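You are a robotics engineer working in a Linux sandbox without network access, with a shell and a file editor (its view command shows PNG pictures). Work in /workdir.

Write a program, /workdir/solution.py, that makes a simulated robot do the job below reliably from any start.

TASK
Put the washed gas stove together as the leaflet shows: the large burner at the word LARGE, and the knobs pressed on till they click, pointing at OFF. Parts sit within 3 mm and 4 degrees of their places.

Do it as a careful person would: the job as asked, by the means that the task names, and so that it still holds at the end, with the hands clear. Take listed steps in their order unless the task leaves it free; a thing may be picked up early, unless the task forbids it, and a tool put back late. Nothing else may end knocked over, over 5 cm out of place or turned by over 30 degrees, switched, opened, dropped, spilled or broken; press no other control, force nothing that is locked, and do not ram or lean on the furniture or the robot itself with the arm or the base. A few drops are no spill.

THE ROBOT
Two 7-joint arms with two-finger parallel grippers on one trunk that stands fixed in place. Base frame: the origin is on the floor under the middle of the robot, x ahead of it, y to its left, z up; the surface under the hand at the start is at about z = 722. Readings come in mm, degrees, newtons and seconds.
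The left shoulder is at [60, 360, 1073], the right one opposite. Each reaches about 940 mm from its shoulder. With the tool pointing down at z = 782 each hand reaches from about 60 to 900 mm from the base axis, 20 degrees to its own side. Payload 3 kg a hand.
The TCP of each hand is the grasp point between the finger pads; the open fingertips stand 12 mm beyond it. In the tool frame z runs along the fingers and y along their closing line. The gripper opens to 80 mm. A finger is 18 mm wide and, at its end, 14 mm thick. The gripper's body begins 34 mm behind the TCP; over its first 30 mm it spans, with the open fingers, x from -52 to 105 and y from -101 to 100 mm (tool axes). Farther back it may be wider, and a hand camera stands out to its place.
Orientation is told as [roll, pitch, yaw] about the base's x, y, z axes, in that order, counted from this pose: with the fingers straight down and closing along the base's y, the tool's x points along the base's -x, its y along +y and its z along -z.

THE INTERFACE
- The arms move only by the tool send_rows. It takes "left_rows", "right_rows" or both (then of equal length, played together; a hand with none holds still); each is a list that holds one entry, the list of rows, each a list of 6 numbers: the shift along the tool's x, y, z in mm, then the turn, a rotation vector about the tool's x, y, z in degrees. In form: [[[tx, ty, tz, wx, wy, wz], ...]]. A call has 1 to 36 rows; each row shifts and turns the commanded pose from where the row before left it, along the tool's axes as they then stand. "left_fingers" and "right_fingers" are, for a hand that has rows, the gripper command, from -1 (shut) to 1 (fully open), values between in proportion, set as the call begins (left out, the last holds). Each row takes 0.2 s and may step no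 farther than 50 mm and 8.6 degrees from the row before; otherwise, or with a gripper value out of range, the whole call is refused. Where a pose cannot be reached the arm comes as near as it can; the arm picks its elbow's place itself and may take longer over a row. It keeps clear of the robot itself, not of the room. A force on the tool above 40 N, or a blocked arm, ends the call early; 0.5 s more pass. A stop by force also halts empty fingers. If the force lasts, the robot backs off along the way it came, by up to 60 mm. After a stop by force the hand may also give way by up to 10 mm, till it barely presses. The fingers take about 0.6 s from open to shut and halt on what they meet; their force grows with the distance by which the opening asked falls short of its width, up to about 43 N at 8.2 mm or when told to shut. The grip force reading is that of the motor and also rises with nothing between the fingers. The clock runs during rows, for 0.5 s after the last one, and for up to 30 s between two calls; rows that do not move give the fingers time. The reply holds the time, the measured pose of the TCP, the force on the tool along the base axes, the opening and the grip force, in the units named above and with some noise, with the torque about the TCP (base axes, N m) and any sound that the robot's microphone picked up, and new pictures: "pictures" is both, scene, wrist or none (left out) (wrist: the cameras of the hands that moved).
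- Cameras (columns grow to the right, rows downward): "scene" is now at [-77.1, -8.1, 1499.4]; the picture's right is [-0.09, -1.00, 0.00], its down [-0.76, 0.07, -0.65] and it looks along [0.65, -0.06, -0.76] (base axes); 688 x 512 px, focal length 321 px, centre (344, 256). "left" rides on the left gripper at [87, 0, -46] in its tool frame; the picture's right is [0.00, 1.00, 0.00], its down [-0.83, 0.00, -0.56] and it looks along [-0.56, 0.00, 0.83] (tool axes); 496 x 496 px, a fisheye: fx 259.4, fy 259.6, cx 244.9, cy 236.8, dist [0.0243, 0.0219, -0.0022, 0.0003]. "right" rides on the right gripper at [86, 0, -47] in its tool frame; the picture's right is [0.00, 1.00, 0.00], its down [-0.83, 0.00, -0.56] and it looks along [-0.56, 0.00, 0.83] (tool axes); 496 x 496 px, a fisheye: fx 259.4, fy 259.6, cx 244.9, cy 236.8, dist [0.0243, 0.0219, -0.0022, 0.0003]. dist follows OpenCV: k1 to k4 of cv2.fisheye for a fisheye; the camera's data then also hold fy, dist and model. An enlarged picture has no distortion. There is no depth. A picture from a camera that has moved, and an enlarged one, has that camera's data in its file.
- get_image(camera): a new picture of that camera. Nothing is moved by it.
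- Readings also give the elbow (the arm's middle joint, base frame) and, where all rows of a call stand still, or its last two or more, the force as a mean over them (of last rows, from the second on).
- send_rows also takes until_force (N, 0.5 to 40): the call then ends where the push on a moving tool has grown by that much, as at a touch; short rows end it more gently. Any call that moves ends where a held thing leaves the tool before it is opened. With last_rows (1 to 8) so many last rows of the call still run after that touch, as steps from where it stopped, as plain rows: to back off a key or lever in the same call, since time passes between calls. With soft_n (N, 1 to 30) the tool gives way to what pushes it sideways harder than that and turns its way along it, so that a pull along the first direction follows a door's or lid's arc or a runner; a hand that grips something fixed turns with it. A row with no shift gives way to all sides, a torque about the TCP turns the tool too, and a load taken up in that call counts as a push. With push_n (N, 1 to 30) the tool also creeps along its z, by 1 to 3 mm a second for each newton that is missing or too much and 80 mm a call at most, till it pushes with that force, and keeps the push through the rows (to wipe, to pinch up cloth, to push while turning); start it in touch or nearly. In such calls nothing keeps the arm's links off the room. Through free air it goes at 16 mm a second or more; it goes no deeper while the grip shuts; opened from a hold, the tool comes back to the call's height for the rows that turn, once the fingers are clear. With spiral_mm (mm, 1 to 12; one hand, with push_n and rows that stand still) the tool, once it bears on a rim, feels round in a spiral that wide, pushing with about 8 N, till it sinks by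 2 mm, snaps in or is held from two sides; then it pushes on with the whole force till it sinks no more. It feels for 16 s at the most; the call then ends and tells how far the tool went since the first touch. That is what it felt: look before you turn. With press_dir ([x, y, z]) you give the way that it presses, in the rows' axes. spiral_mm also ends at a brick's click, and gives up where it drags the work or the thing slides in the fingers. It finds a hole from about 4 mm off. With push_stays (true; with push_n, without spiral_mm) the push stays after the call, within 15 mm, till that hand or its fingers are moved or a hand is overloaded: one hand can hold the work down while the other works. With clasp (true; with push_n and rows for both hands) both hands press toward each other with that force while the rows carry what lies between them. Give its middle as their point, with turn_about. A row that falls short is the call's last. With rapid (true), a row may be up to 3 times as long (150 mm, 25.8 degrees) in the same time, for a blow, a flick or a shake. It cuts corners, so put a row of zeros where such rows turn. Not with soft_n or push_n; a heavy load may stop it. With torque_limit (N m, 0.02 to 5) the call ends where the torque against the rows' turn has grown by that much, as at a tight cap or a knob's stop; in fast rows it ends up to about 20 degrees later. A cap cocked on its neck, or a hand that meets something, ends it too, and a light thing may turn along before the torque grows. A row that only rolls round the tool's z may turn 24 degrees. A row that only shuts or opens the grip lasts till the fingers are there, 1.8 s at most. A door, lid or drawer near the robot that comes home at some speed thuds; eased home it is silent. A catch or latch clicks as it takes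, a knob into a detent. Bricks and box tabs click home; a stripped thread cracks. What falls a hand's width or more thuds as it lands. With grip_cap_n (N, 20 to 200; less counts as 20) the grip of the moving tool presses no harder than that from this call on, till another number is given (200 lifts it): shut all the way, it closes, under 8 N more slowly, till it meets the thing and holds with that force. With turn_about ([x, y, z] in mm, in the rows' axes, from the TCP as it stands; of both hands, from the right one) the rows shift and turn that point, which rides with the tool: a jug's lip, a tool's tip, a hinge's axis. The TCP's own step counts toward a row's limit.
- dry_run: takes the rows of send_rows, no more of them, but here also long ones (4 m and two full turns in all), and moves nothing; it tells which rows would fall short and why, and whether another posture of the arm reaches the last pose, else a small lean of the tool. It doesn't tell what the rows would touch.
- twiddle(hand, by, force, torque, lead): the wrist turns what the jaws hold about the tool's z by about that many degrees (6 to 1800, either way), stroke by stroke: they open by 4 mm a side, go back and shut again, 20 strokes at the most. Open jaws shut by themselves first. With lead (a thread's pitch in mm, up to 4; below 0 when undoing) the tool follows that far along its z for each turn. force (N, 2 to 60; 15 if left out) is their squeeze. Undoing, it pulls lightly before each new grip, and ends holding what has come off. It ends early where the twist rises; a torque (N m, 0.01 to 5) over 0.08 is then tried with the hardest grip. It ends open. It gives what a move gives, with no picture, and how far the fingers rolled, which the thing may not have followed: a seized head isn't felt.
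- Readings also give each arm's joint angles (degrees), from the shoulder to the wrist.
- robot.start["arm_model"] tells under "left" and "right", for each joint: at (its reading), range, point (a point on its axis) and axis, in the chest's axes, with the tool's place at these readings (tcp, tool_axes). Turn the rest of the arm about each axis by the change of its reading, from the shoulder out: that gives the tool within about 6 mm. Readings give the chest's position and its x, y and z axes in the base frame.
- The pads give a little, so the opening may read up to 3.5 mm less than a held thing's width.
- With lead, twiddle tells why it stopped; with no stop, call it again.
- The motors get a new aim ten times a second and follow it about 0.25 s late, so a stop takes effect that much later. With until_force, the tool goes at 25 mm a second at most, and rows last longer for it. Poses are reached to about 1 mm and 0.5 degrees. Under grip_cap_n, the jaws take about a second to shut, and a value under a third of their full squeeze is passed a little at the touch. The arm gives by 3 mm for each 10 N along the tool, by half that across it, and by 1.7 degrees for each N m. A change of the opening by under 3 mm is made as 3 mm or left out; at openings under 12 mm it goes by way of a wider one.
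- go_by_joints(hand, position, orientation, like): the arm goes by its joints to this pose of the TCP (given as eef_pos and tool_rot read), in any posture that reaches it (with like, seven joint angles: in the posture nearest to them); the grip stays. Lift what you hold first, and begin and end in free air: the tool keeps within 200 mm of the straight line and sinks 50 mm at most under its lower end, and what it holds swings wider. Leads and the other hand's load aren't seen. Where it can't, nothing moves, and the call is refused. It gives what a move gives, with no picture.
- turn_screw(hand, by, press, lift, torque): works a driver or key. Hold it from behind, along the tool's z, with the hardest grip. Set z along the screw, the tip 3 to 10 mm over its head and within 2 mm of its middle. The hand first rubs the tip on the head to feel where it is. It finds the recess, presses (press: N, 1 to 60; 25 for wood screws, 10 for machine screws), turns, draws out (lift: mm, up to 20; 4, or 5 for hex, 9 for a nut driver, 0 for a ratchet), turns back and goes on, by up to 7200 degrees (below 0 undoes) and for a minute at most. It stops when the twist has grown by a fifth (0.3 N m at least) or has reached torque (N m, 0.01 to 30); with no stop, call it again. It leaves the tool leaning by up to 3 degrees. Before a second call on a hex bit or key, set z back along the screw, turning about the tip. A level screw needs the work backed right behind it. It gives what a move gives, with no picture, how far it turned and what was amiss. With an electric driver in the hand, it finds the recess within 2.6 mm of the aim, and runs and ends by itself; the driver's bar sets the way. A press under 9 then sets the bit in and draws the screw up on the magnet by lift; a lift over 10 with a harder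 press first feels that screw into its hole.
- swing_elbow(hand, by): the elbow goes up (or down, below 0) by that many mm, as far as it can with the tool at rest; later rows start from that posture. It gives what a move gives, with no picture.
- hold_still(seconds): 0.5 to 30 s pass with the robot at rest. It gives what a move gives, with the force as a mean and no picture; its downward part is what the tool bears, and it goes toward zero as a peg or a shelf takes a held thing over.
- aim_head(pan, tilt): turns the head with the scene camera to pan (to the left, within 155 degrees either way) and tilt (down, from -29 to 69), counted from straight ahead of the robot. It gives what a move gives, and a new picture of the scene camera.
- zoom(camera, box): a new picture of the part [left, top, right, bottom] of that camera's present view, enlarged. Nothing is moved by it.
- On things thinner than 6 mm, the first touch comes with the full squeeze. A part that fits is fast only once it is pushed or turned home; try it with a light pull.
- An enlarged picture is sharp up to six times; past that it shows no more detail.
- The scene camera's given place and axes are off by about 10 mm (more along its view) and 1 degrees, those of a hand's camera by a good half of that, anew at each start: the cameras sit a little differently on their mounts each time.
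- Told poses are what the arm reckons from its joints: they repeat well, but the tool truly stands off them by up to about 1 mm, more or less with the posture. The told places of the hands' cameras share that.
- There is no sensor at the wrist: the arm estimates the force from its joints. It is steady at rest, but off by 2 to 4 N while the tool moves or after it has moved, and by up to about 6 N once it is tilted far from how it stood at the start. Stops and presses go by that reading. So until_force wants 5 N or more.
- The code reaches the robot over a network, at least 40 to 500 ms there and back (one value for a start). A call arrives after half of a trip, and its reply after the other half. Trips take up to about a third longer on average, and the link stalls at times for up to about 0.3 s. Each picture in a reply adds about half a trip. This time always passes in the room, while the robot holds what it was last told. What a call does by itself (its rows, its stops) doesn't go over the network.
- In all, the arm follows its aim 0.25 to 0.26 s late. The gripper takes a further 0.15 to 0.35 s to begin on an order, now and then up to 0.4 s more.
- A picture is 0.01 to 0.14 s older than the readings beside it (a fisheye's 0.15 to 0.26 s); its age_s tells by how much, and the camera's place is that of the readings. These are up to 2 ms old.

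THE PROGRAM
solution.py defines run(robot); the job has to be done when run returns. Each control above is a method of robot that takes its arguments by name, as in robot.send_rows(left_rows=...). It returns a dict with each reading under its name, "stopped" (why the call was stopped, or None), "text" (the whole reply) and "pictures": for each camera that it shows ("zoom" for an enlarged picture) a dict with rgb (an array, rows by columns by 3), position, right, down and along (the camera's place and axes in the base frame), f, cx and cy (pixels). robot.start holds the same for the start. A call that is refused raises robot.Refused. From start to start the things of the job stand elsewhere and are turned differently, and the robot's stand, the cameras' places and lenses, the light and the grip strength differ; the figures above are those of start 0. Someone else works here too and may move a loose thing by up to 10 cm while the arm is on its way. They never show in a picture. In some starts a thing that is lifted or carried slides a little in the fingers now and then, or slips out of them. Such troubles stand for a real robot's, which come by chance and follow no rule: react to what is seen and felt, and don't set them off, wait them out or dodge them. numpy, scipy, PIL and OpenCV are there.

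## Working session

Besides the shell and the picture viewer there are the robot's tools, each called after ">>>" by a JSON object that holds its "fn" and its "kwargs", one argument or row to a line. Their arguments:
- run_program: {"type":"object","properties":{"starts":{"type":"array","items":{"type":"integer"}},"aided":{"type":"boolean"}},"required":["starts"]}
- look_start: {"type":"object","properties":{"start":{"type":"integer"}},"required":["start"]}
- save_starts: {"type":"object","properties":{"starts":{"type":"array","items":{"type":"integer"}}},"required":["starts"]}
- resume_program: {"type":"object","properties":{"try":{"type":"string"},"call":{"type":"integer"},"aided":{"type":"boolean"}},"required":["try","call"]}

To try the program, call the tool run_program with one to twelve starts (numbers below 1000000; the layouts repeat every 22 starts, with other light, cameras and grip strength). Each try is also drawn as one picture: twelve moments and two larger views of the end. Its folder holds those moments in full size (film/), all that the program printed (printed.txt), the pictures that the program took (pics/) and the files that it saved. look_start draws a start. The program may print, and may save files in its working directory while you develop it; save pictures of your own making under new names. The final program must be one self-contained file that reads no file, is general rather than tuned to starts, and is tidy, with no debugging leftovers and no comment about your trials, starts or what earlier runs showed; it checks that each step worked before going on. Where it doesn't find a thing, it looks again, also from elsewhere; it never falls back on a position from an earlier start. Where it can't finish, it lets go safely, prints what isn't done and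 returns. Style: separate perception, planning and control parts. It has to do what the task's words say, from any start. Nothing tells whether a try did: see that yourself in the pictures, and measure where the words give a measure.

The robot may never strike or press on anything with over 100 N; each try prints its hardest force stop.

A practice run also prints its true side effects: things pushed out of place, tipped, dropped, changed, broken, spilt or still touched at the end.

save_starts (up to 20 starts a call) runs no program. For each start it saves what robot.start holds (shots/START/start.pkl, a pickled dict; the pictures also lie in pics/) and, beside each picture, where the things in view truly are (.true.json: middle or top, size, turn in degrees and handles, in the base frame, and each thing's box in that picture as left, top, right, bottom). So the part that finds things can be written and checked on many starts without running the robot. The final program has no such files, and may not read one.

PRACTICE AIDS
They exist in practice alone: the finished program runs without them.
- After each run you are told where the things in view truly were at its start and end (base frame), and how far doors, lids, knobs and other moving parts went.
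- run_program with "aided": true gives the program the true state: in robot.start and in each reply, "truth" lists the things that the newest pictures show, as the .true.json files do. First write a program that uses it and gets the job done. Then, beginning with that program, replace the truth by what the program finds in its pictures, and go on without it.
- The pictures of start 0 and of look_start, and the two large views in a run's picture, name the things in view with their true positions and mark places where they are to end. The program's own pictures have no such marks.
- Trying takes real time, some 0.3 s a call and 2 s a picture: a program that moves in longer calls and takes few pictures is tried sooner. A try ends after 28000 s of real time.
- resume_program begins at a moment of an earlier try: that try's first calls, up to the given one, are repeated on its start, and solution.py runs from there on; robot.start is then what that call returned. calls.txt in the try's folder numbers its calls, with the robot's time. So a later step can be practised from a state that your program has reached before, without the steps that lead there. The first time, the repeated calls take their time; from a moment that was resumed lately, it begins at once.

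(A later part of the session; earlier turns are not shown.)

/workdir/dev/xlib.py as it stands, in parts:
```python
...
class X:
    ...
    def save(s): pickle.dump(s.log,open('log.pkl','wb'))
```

View /workdir/dev/m214b.png

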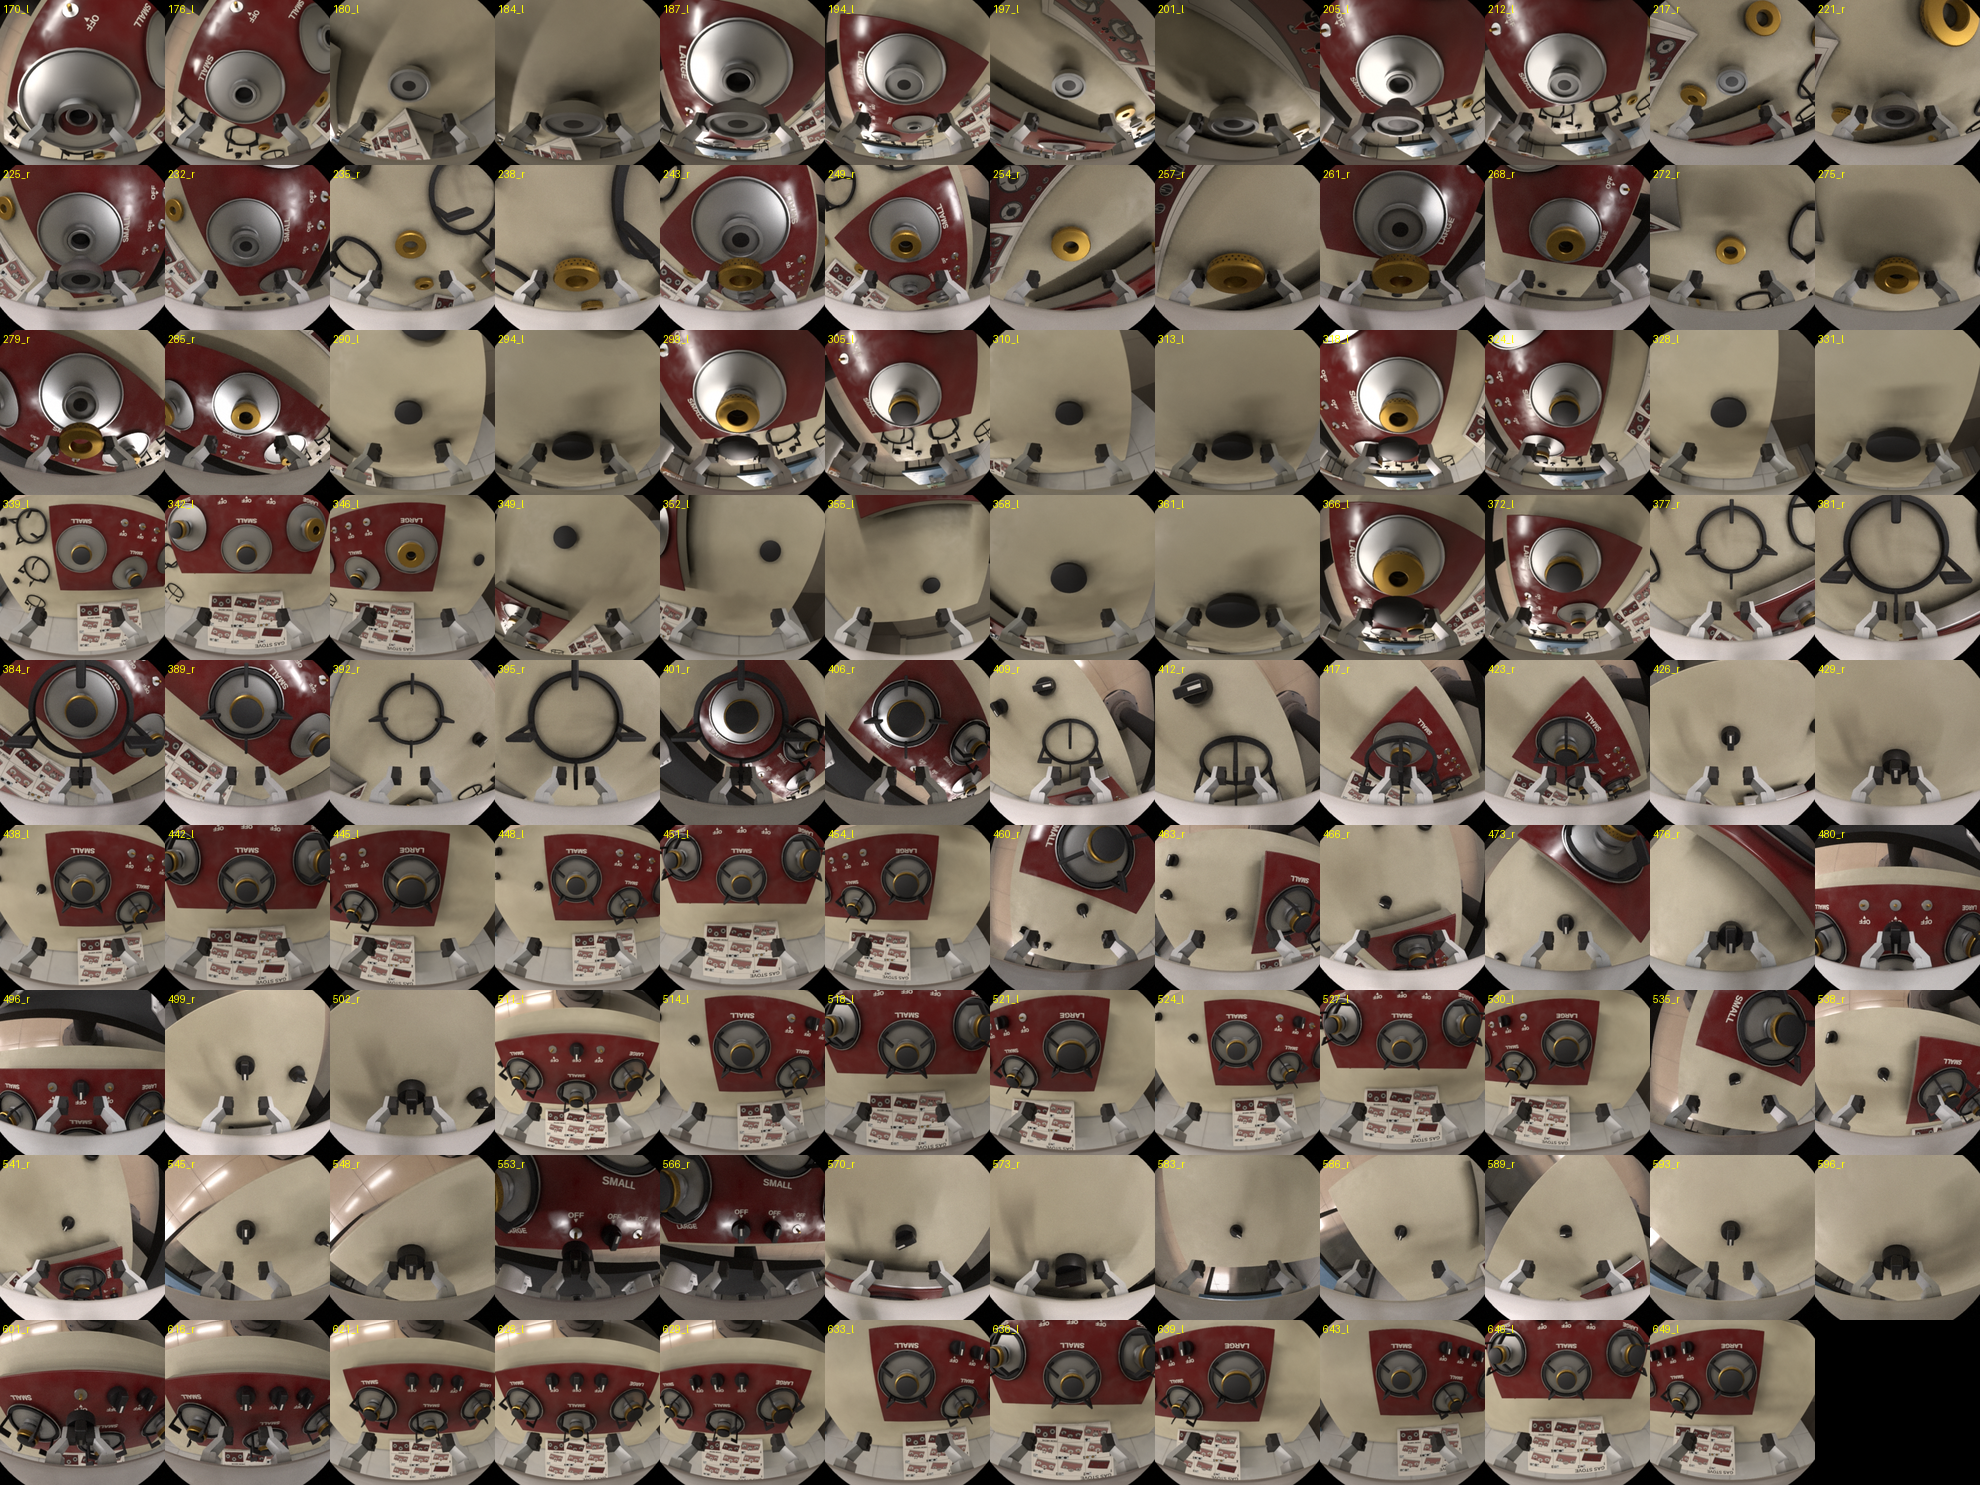

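```bash
cd /workdir && grep -n "    def take" -A32 solution.py | sed -n 1,45p; grep -n "pan support" -A4 runs/045_start214/trace.txt | grep -A22 PLAN | cut -c1-170 | tail -40; python3 -c "
from PIL import Image
M=Image.new('RGB',(1488,496))
for i,n in enumerate(['409','412','417']): M.paste(Image.open(f'runs/042_start214/pics/{n}_right.png').convert('RGB'),(i*496,0))
M.save('dev/m214c.png')"
python3 - <<'EOF'
import glob
for f in sorted(glob.glob('/workdir/runs/04[12]_*/calls.txt')):
    L=[l.split() for l in open(f)]
    t=[0]+[float(l[1]) for l in L]; n=[l[3] for l in L]
    hits=[(i+2,round(t[i+2]-t[i+1],1),round(t[i+3]-t[i+2],1)) for i in range(len(L)-3) if n[i]=='get_image' and n[i+1]==n[i+2]=='send_rows' and t[i+2]-t[i+1]<2.35 and t[i+3]-t[i+2]<1.7]
    print(f[-22:-10],hits)
EOF
```

```text
1953:    def take(self):
1954-        self.arm.set_fingers(0)
1955-        self.taken = True
1956-        if not self.holding():
1957-            raise Setback(f"the fingers missed the {self.kind.name}")
1958-
1959-    def drag(self):
1960-        if self.plan.manner == "pinch":
1961-            self.arm.set_fingers(self.plan.width - 7)
1962-        if not self.arm.feel(self.plan.goal @ self.hold, 12, 5):
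1963-            raise Setback(f"the {self.kind.name} wouldn't slide nearer")
1964-        self.part.pose = self.plan.goal
1965-
1966-    def travel(self, pose):
1967-        self.arm.move(*route(self.world, self.arm.hand, self.arm.pose, pose, pose[2, 3]))
1968-
1969-    def turn_across(self, pose):
1970-        self.travel(plumb(pose))
1971-        self.arm.swing_to(pose)
1972-
1973-    def bear(self, motion, *poses):
1974-        """Makes a move with the part in the fingers."""
1975-        try:
1976-            motion(*poses)
1977-        finally:
1978-            self.part.pose = self.arm.pose @ inverse(self.hold)
1979-        if not self.holding():
1980-            raise Setback(f"the {self.kind.name} slipped out of the fingers")
1981-
1982-    def carry(self):
1983-        arm = self.arm
1984-        *better, plain = carrying_routes(self.world, self.plan, arm.pose, arm.lens, arm.mount)
1985-        self.bear(arm.move, *next(filter(arm.can_follow, better), plain))
--
2066:    def take_over(self):
2067-        """Takes the part from the other hand."""
2068-        part = self.part
2069-        self.turn_across(backed_off(part.pose @ self.hold, 3 * HOVER))
2070-        self.arm.move(backed_off(part.pose @ self.hold, HOVER / 2), opening=self.plan.opening, pace=25)
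2071-        if self.kind is KNOB:
2072-            part.pose = part.pose @ turn(Z * ridge_turn(self.arm.look(), part.pose))
2073-            self.arm.move(backed_off(part.pose @ self.hold, HOVER / 2))
2074-        self.reach()
2075-        self.take()
2076-
109: 544.0 PLAN right pan support [ 644.7 -343.5  711.7] pitch 0 cost 3 middle burner
110- 550.7 #61 take_stock lost [] moved []
111: 557.0 #62 fit_resting pan support 0.64+0.74 [ 0.1  0.1 -0.2][-0.   0.1  0. ]
112- 558.8    routes 1 [ 116 -364  130] [ 99  34 130]
113- 563.2 #63 fit_held 0.74+0.61 [0.6 0.1 0. ][ 0.1 -0.   0. ]
114- 563.2 #64 fit_guide 0.75+0.77 [ 0.4 -1.  -0.1]
115- 568.5    felt True [-0.3 -0.4  0.1] [-1.7  1.2  0.5]
116: 571.9 #65 fit_resting pan support 0.73+0.55 [-0.3 -0.1  0.2][ 0.  -0.   0.1]
117- 571.9 #66 fit_guide 0.67+0.70 [ 0.3 -0.7  0. ]
118: 571.9 PLAN right pan support [ 913.9 -399.6  711.7] pitch 10 cost 61 left burner
119- 578.4 #67 take_stock lost [] moved []
120: 585.1 #68 fit_resting pan support 0.84+0.79 [ 0.1  0.  -0.2][ 0.  -0.  -0.1]
121- 586.8    routes 2 [ 323 -462   18] [ 323 -402   18] [ 323 -402  141] [ 210 -402  141] [-55 155 141]
122- 596.1 #69 fit_held 0.85+0.60 [-0.6 -0.1  0.8][-0.1 -0.3  0. ]
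123- 596.1 #70 fit_guide 0.70+0.80 [0.2 0.5 0.1]
124- 601.3    felt True [ 0.2 -0.8 -0.2] [1.4 0.1 0.4]
125: 604.4 #71 fit_resting pan support 0.65+0.51 [-0.7  0.   0.4][-0.  -0.1 -0.1]
126- 604.4 #72 fit_guide 0.59+0.79 [ 1.1 -0.1 -0. ]
127: 604.4 PLAN right pan support [ 446.7 -353.   711.7] pitch 0 cost 2 right burner
128- 611.7 #73 take_stock lost [] moved []
129: 618.6 #74 fit_resting pan support 0.71+0.64 [ 0.2 -0.1 -0.5][-0.1 -0.4  0. ]
130- 620.3    routes 2 [-135 -425   14] [  15 -425   14] [  15 -425  140] [ -19 -189  140]
131- 627.4 #75 fit_held 0.83+0.60 [-0.5 -0.1 -0. ][-0. -0. -0.]
132- 627.4 #76 fit_guide 0.83+0.74 [ 0.  -0.5  0. ]
133- 633.2    felt True [0.6 0.3 0.5] [ 0.5  2.9 -1.3]
134: 636.5 #77 fit_resting pan support 0.82+0.58 [-0.1 -0.3 -0.5][-0.  -0.4 -0.3]
135- 636.5 #78 fit_guide 0.72+0.73 [ 0.1 -1.   0. ]
136- 636.5 PLAN right knob [ 739.2 -493.5  711.7] pitch 0 cost 7 left spindle
137- 641.4 #79 take_stock lost [] moved []
138- 647.8 #80 fit_resting knob 0.93+0.78 [-0.8 -0.1 -0.2][ 0.1 -0.5  0.1]
--
194: 811.9 #97 fit_resting pan support 0.78+0.64 [ 0.8  0.2 -0.2][-0.4 -0.5 -0.2]
195- 811.9 #98 fit_guide 0.66+0.77 [-0.   0.6 -0. ]
196: 814.6 #99 fit_resting pan support 0.68+0.53 [ 0.2  0.6 -0.3][-0.2 -0.4  0.2]
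197- 814.6 #100 fit_guide 0.73+0.71 [ 0.1 -0.   0.1]
198: 817.3 #101 fit_resting pan support 0.65+0.57 [ 0.1  0.5 -0.1][-0.5  0.3  0. ]
199- 817.3 #102 fit_guide 0.87+0.76 [-0.6  0.9 -0.1]
200- 822.2 #103 fit_resting small burner cap 0.69+0.73 [ 0.7 -0.7  0.4][1.2 0.  0. ]
201- 824.9 #104 fit_resting small burner cap 0.93+0.78 [ 0.1 -1.5  0.3][ 1.3  0.1 -0. ]
202- 827.5 #105 fit_resting large burner cap 0.68+0.60 [-1.1 -1.6  0.6][0.7 0.4 0. ]
041_start200 []
041_start201 []
041_start202 []
041_start203 []
041_start204 []
041_start205 [(310, 1.9, 0.9)]
041_start206 []
041_start207 []
041_start208 [(351, 1.4, 0.7)]
041_start209 [(292, 1.4, 1.6)]
041_start210 []
042_start211 []
042_start212 []
042_start213 [(574, 1.7, 1.0)]
042_start214 [(367, 1.5, 1.0)]
042_start215 []
042_start216 []
042_start217 []
042_start218 []
042_start219 []
042_start220 []
042_start221 []
```

View /workdir/dev/m214c.png

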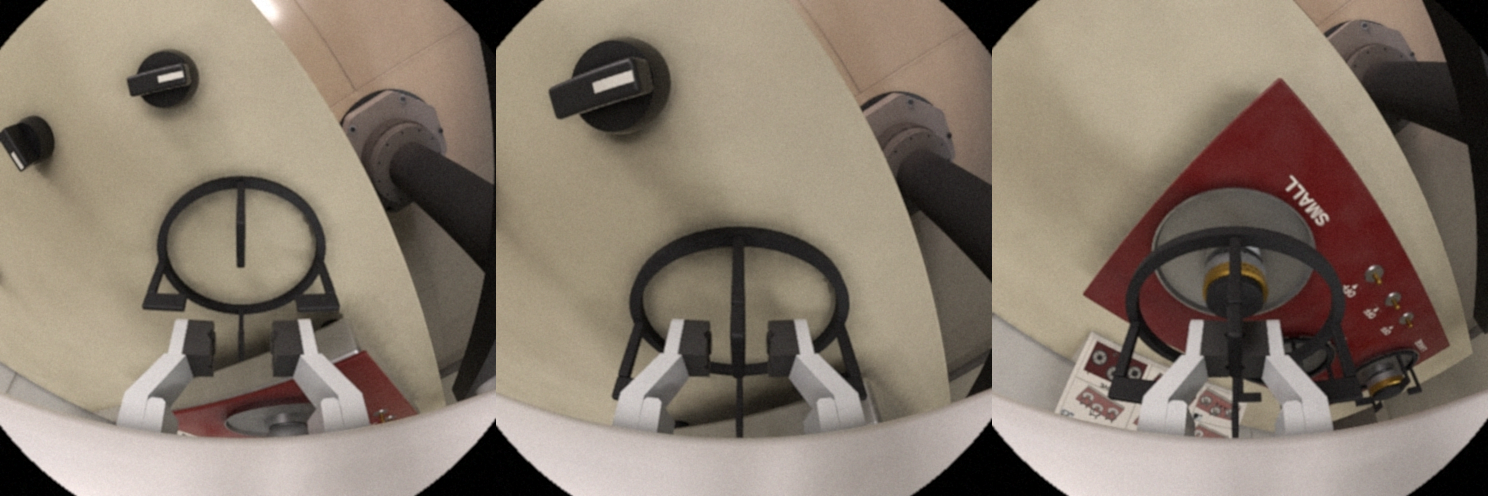

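```bash
cd /workdir && md5sum solution.py runs/042_start221/solution.py
```

```text
0e952d7fd01a350124f1225636897839  solution.py
0e952d7fd01a350124f1225636897839  runs/042_start221/solution.py
```

>>> {"fn": "run_program", "kwargs": {
  "starts": [222]
}}

```text
start 222: the program ran to its end; ended at 1018 s after 464 calls; force stops 0; side effects: none; picture: runs/046_start222/film.png
truly, at the start (base frame, mm): drip pan middle [267.0, 636.0, 728.0], turned -94.0 degrees; large burner base middle [663.0, 546.0, 737.0], turned 73.0 degrees; large flame ring middle [721.0, 248.0, 729.0], turned -89.0 degrees; large burner cap middle [367.0, 820.0, 729.0], turned -72.0 degrees; pan support middle [446.0, -175.0, 752.0], turned -81.0 degrees; drip pan middle [466.0, 627.0, 728.0], turned -77.0 degrees; small burner base middle [674.0, 440.0, 737.0], turned -84.0 degrees; small flame ring middle [749.0, 88.0, 729.0], turned -168.0 degrees; small burner cap middle [610.0, 864.0, 729.0], turned 8.0 degrees; pan support middle [632.0, -131.0, 752.0], turned -76.0 degrees; drip pan middle [688.0, 730.0, 728.0], turned 1.0 degrees; small burner base middle [702.0, 355.0, 737.0], turned -22.0 degrees; small flame ring middle [885.0, 76.0, 729.0], turned 96.0 degrees; small burner cap middle [481.0, 877.0, 729.0], turned 132.0 degrees; pan support middle [869.0, -173.0, 752.0], turned 91.0 degrees; stove knob middle [481.0, -305.0, 735.0], turned 73.0 degrees
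truly, at the end (base frame, mm): drip pan middle [491.0, 54.0, 800.0], turned 174.0 degrees; large burner base middle [405.0, 423.0, 811.0], turned 72.0 degrees; large flame ring middle [406.0, 423.0, 831.0], turned 14.0 degrees; large burner cap middle [406.0, 423.0, 840.0], turned -118.0 degrees; pan support middle [406.0, 424.0, 827.0], turned 13.0 degrees; drip pan middle [531.0, 258.0, 800.0], turned -94.0 degrees; small burner base middle [492.0, 54.0, 811.0], turned -27.0 degrees; small flame ring middle [531.0, 258.0, 831.0], turned -79.0 degrees; small burner cap middle [491.0, 54.0, 840.0], turned -70.0 degrees; pan support middle [531.0, 257.0, 827.0], turned -77.0 degrees; drip pan middle [406.0, 424.0, 800.0], turned -16.0 degrees; small burner base middle [531.0, 257.0, 811.0], turned 51.0 degrees; small flame ring middle [491.0, 54.0, 831.0], turned -120.0 degrees; small burner cap middle [531.0, 259.0, 840.0], turned 70.0 degrees; pan support middle [491.0, 54.0, 827.0], turned 103.0 degrees; stove knob middle [344.0, 281.0, 809.0], turned -77.0 degrees
Setback: the right arm can't reach a place to look from.
The stove is put together.
```

```bash
cd /workdir && python3 -c "
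import glob,os
from PIL import Image
ps=sorted(glob.glob('runs/046_start222/pics/*.png'),key=lambda p:int(os.path.basename(p).split('_')[0]))
M=Image.new('RGB',(1632,496))
M.paste(Image.open(ps[-3]).convert('RGB'),(0,0)); M.paste(Image.open(ps[-1]).convert('RGB'),(496,0))
M.paste(Image.open(sorted(glob.glob('runs/046_start222/film/*.png'))[-1]).convert('RGB'),(992,0)); M.save('dev/m222.png')"
```

```text
(no output)
```

View /workdir/dev/m222.png

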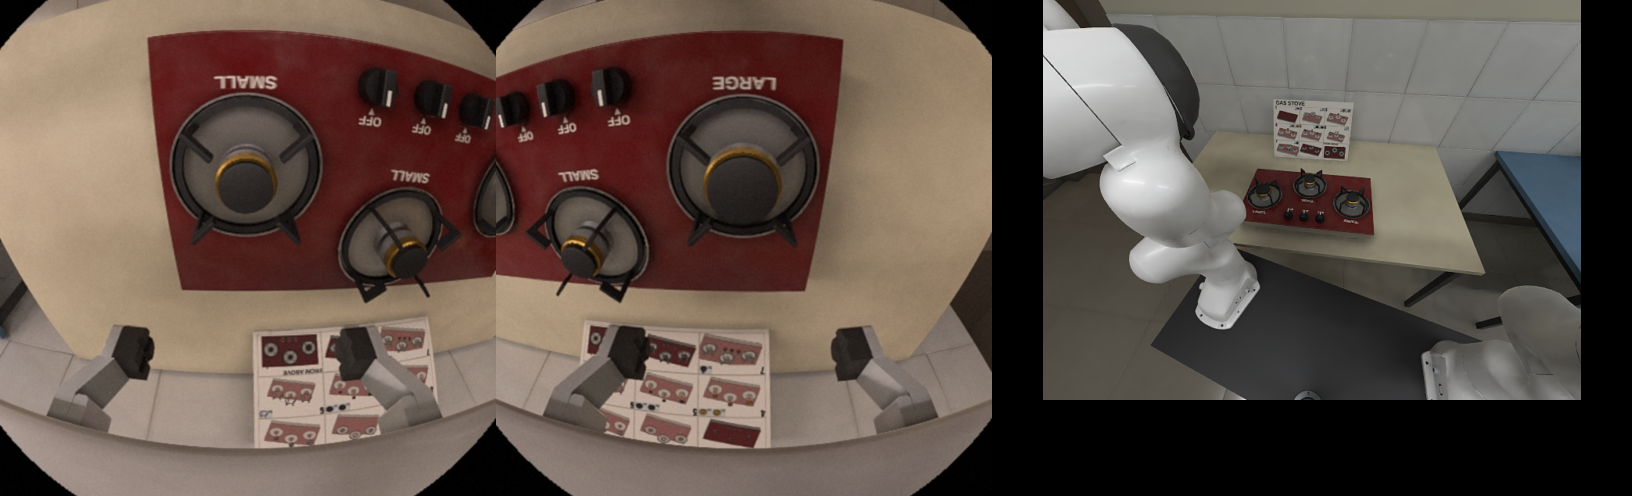

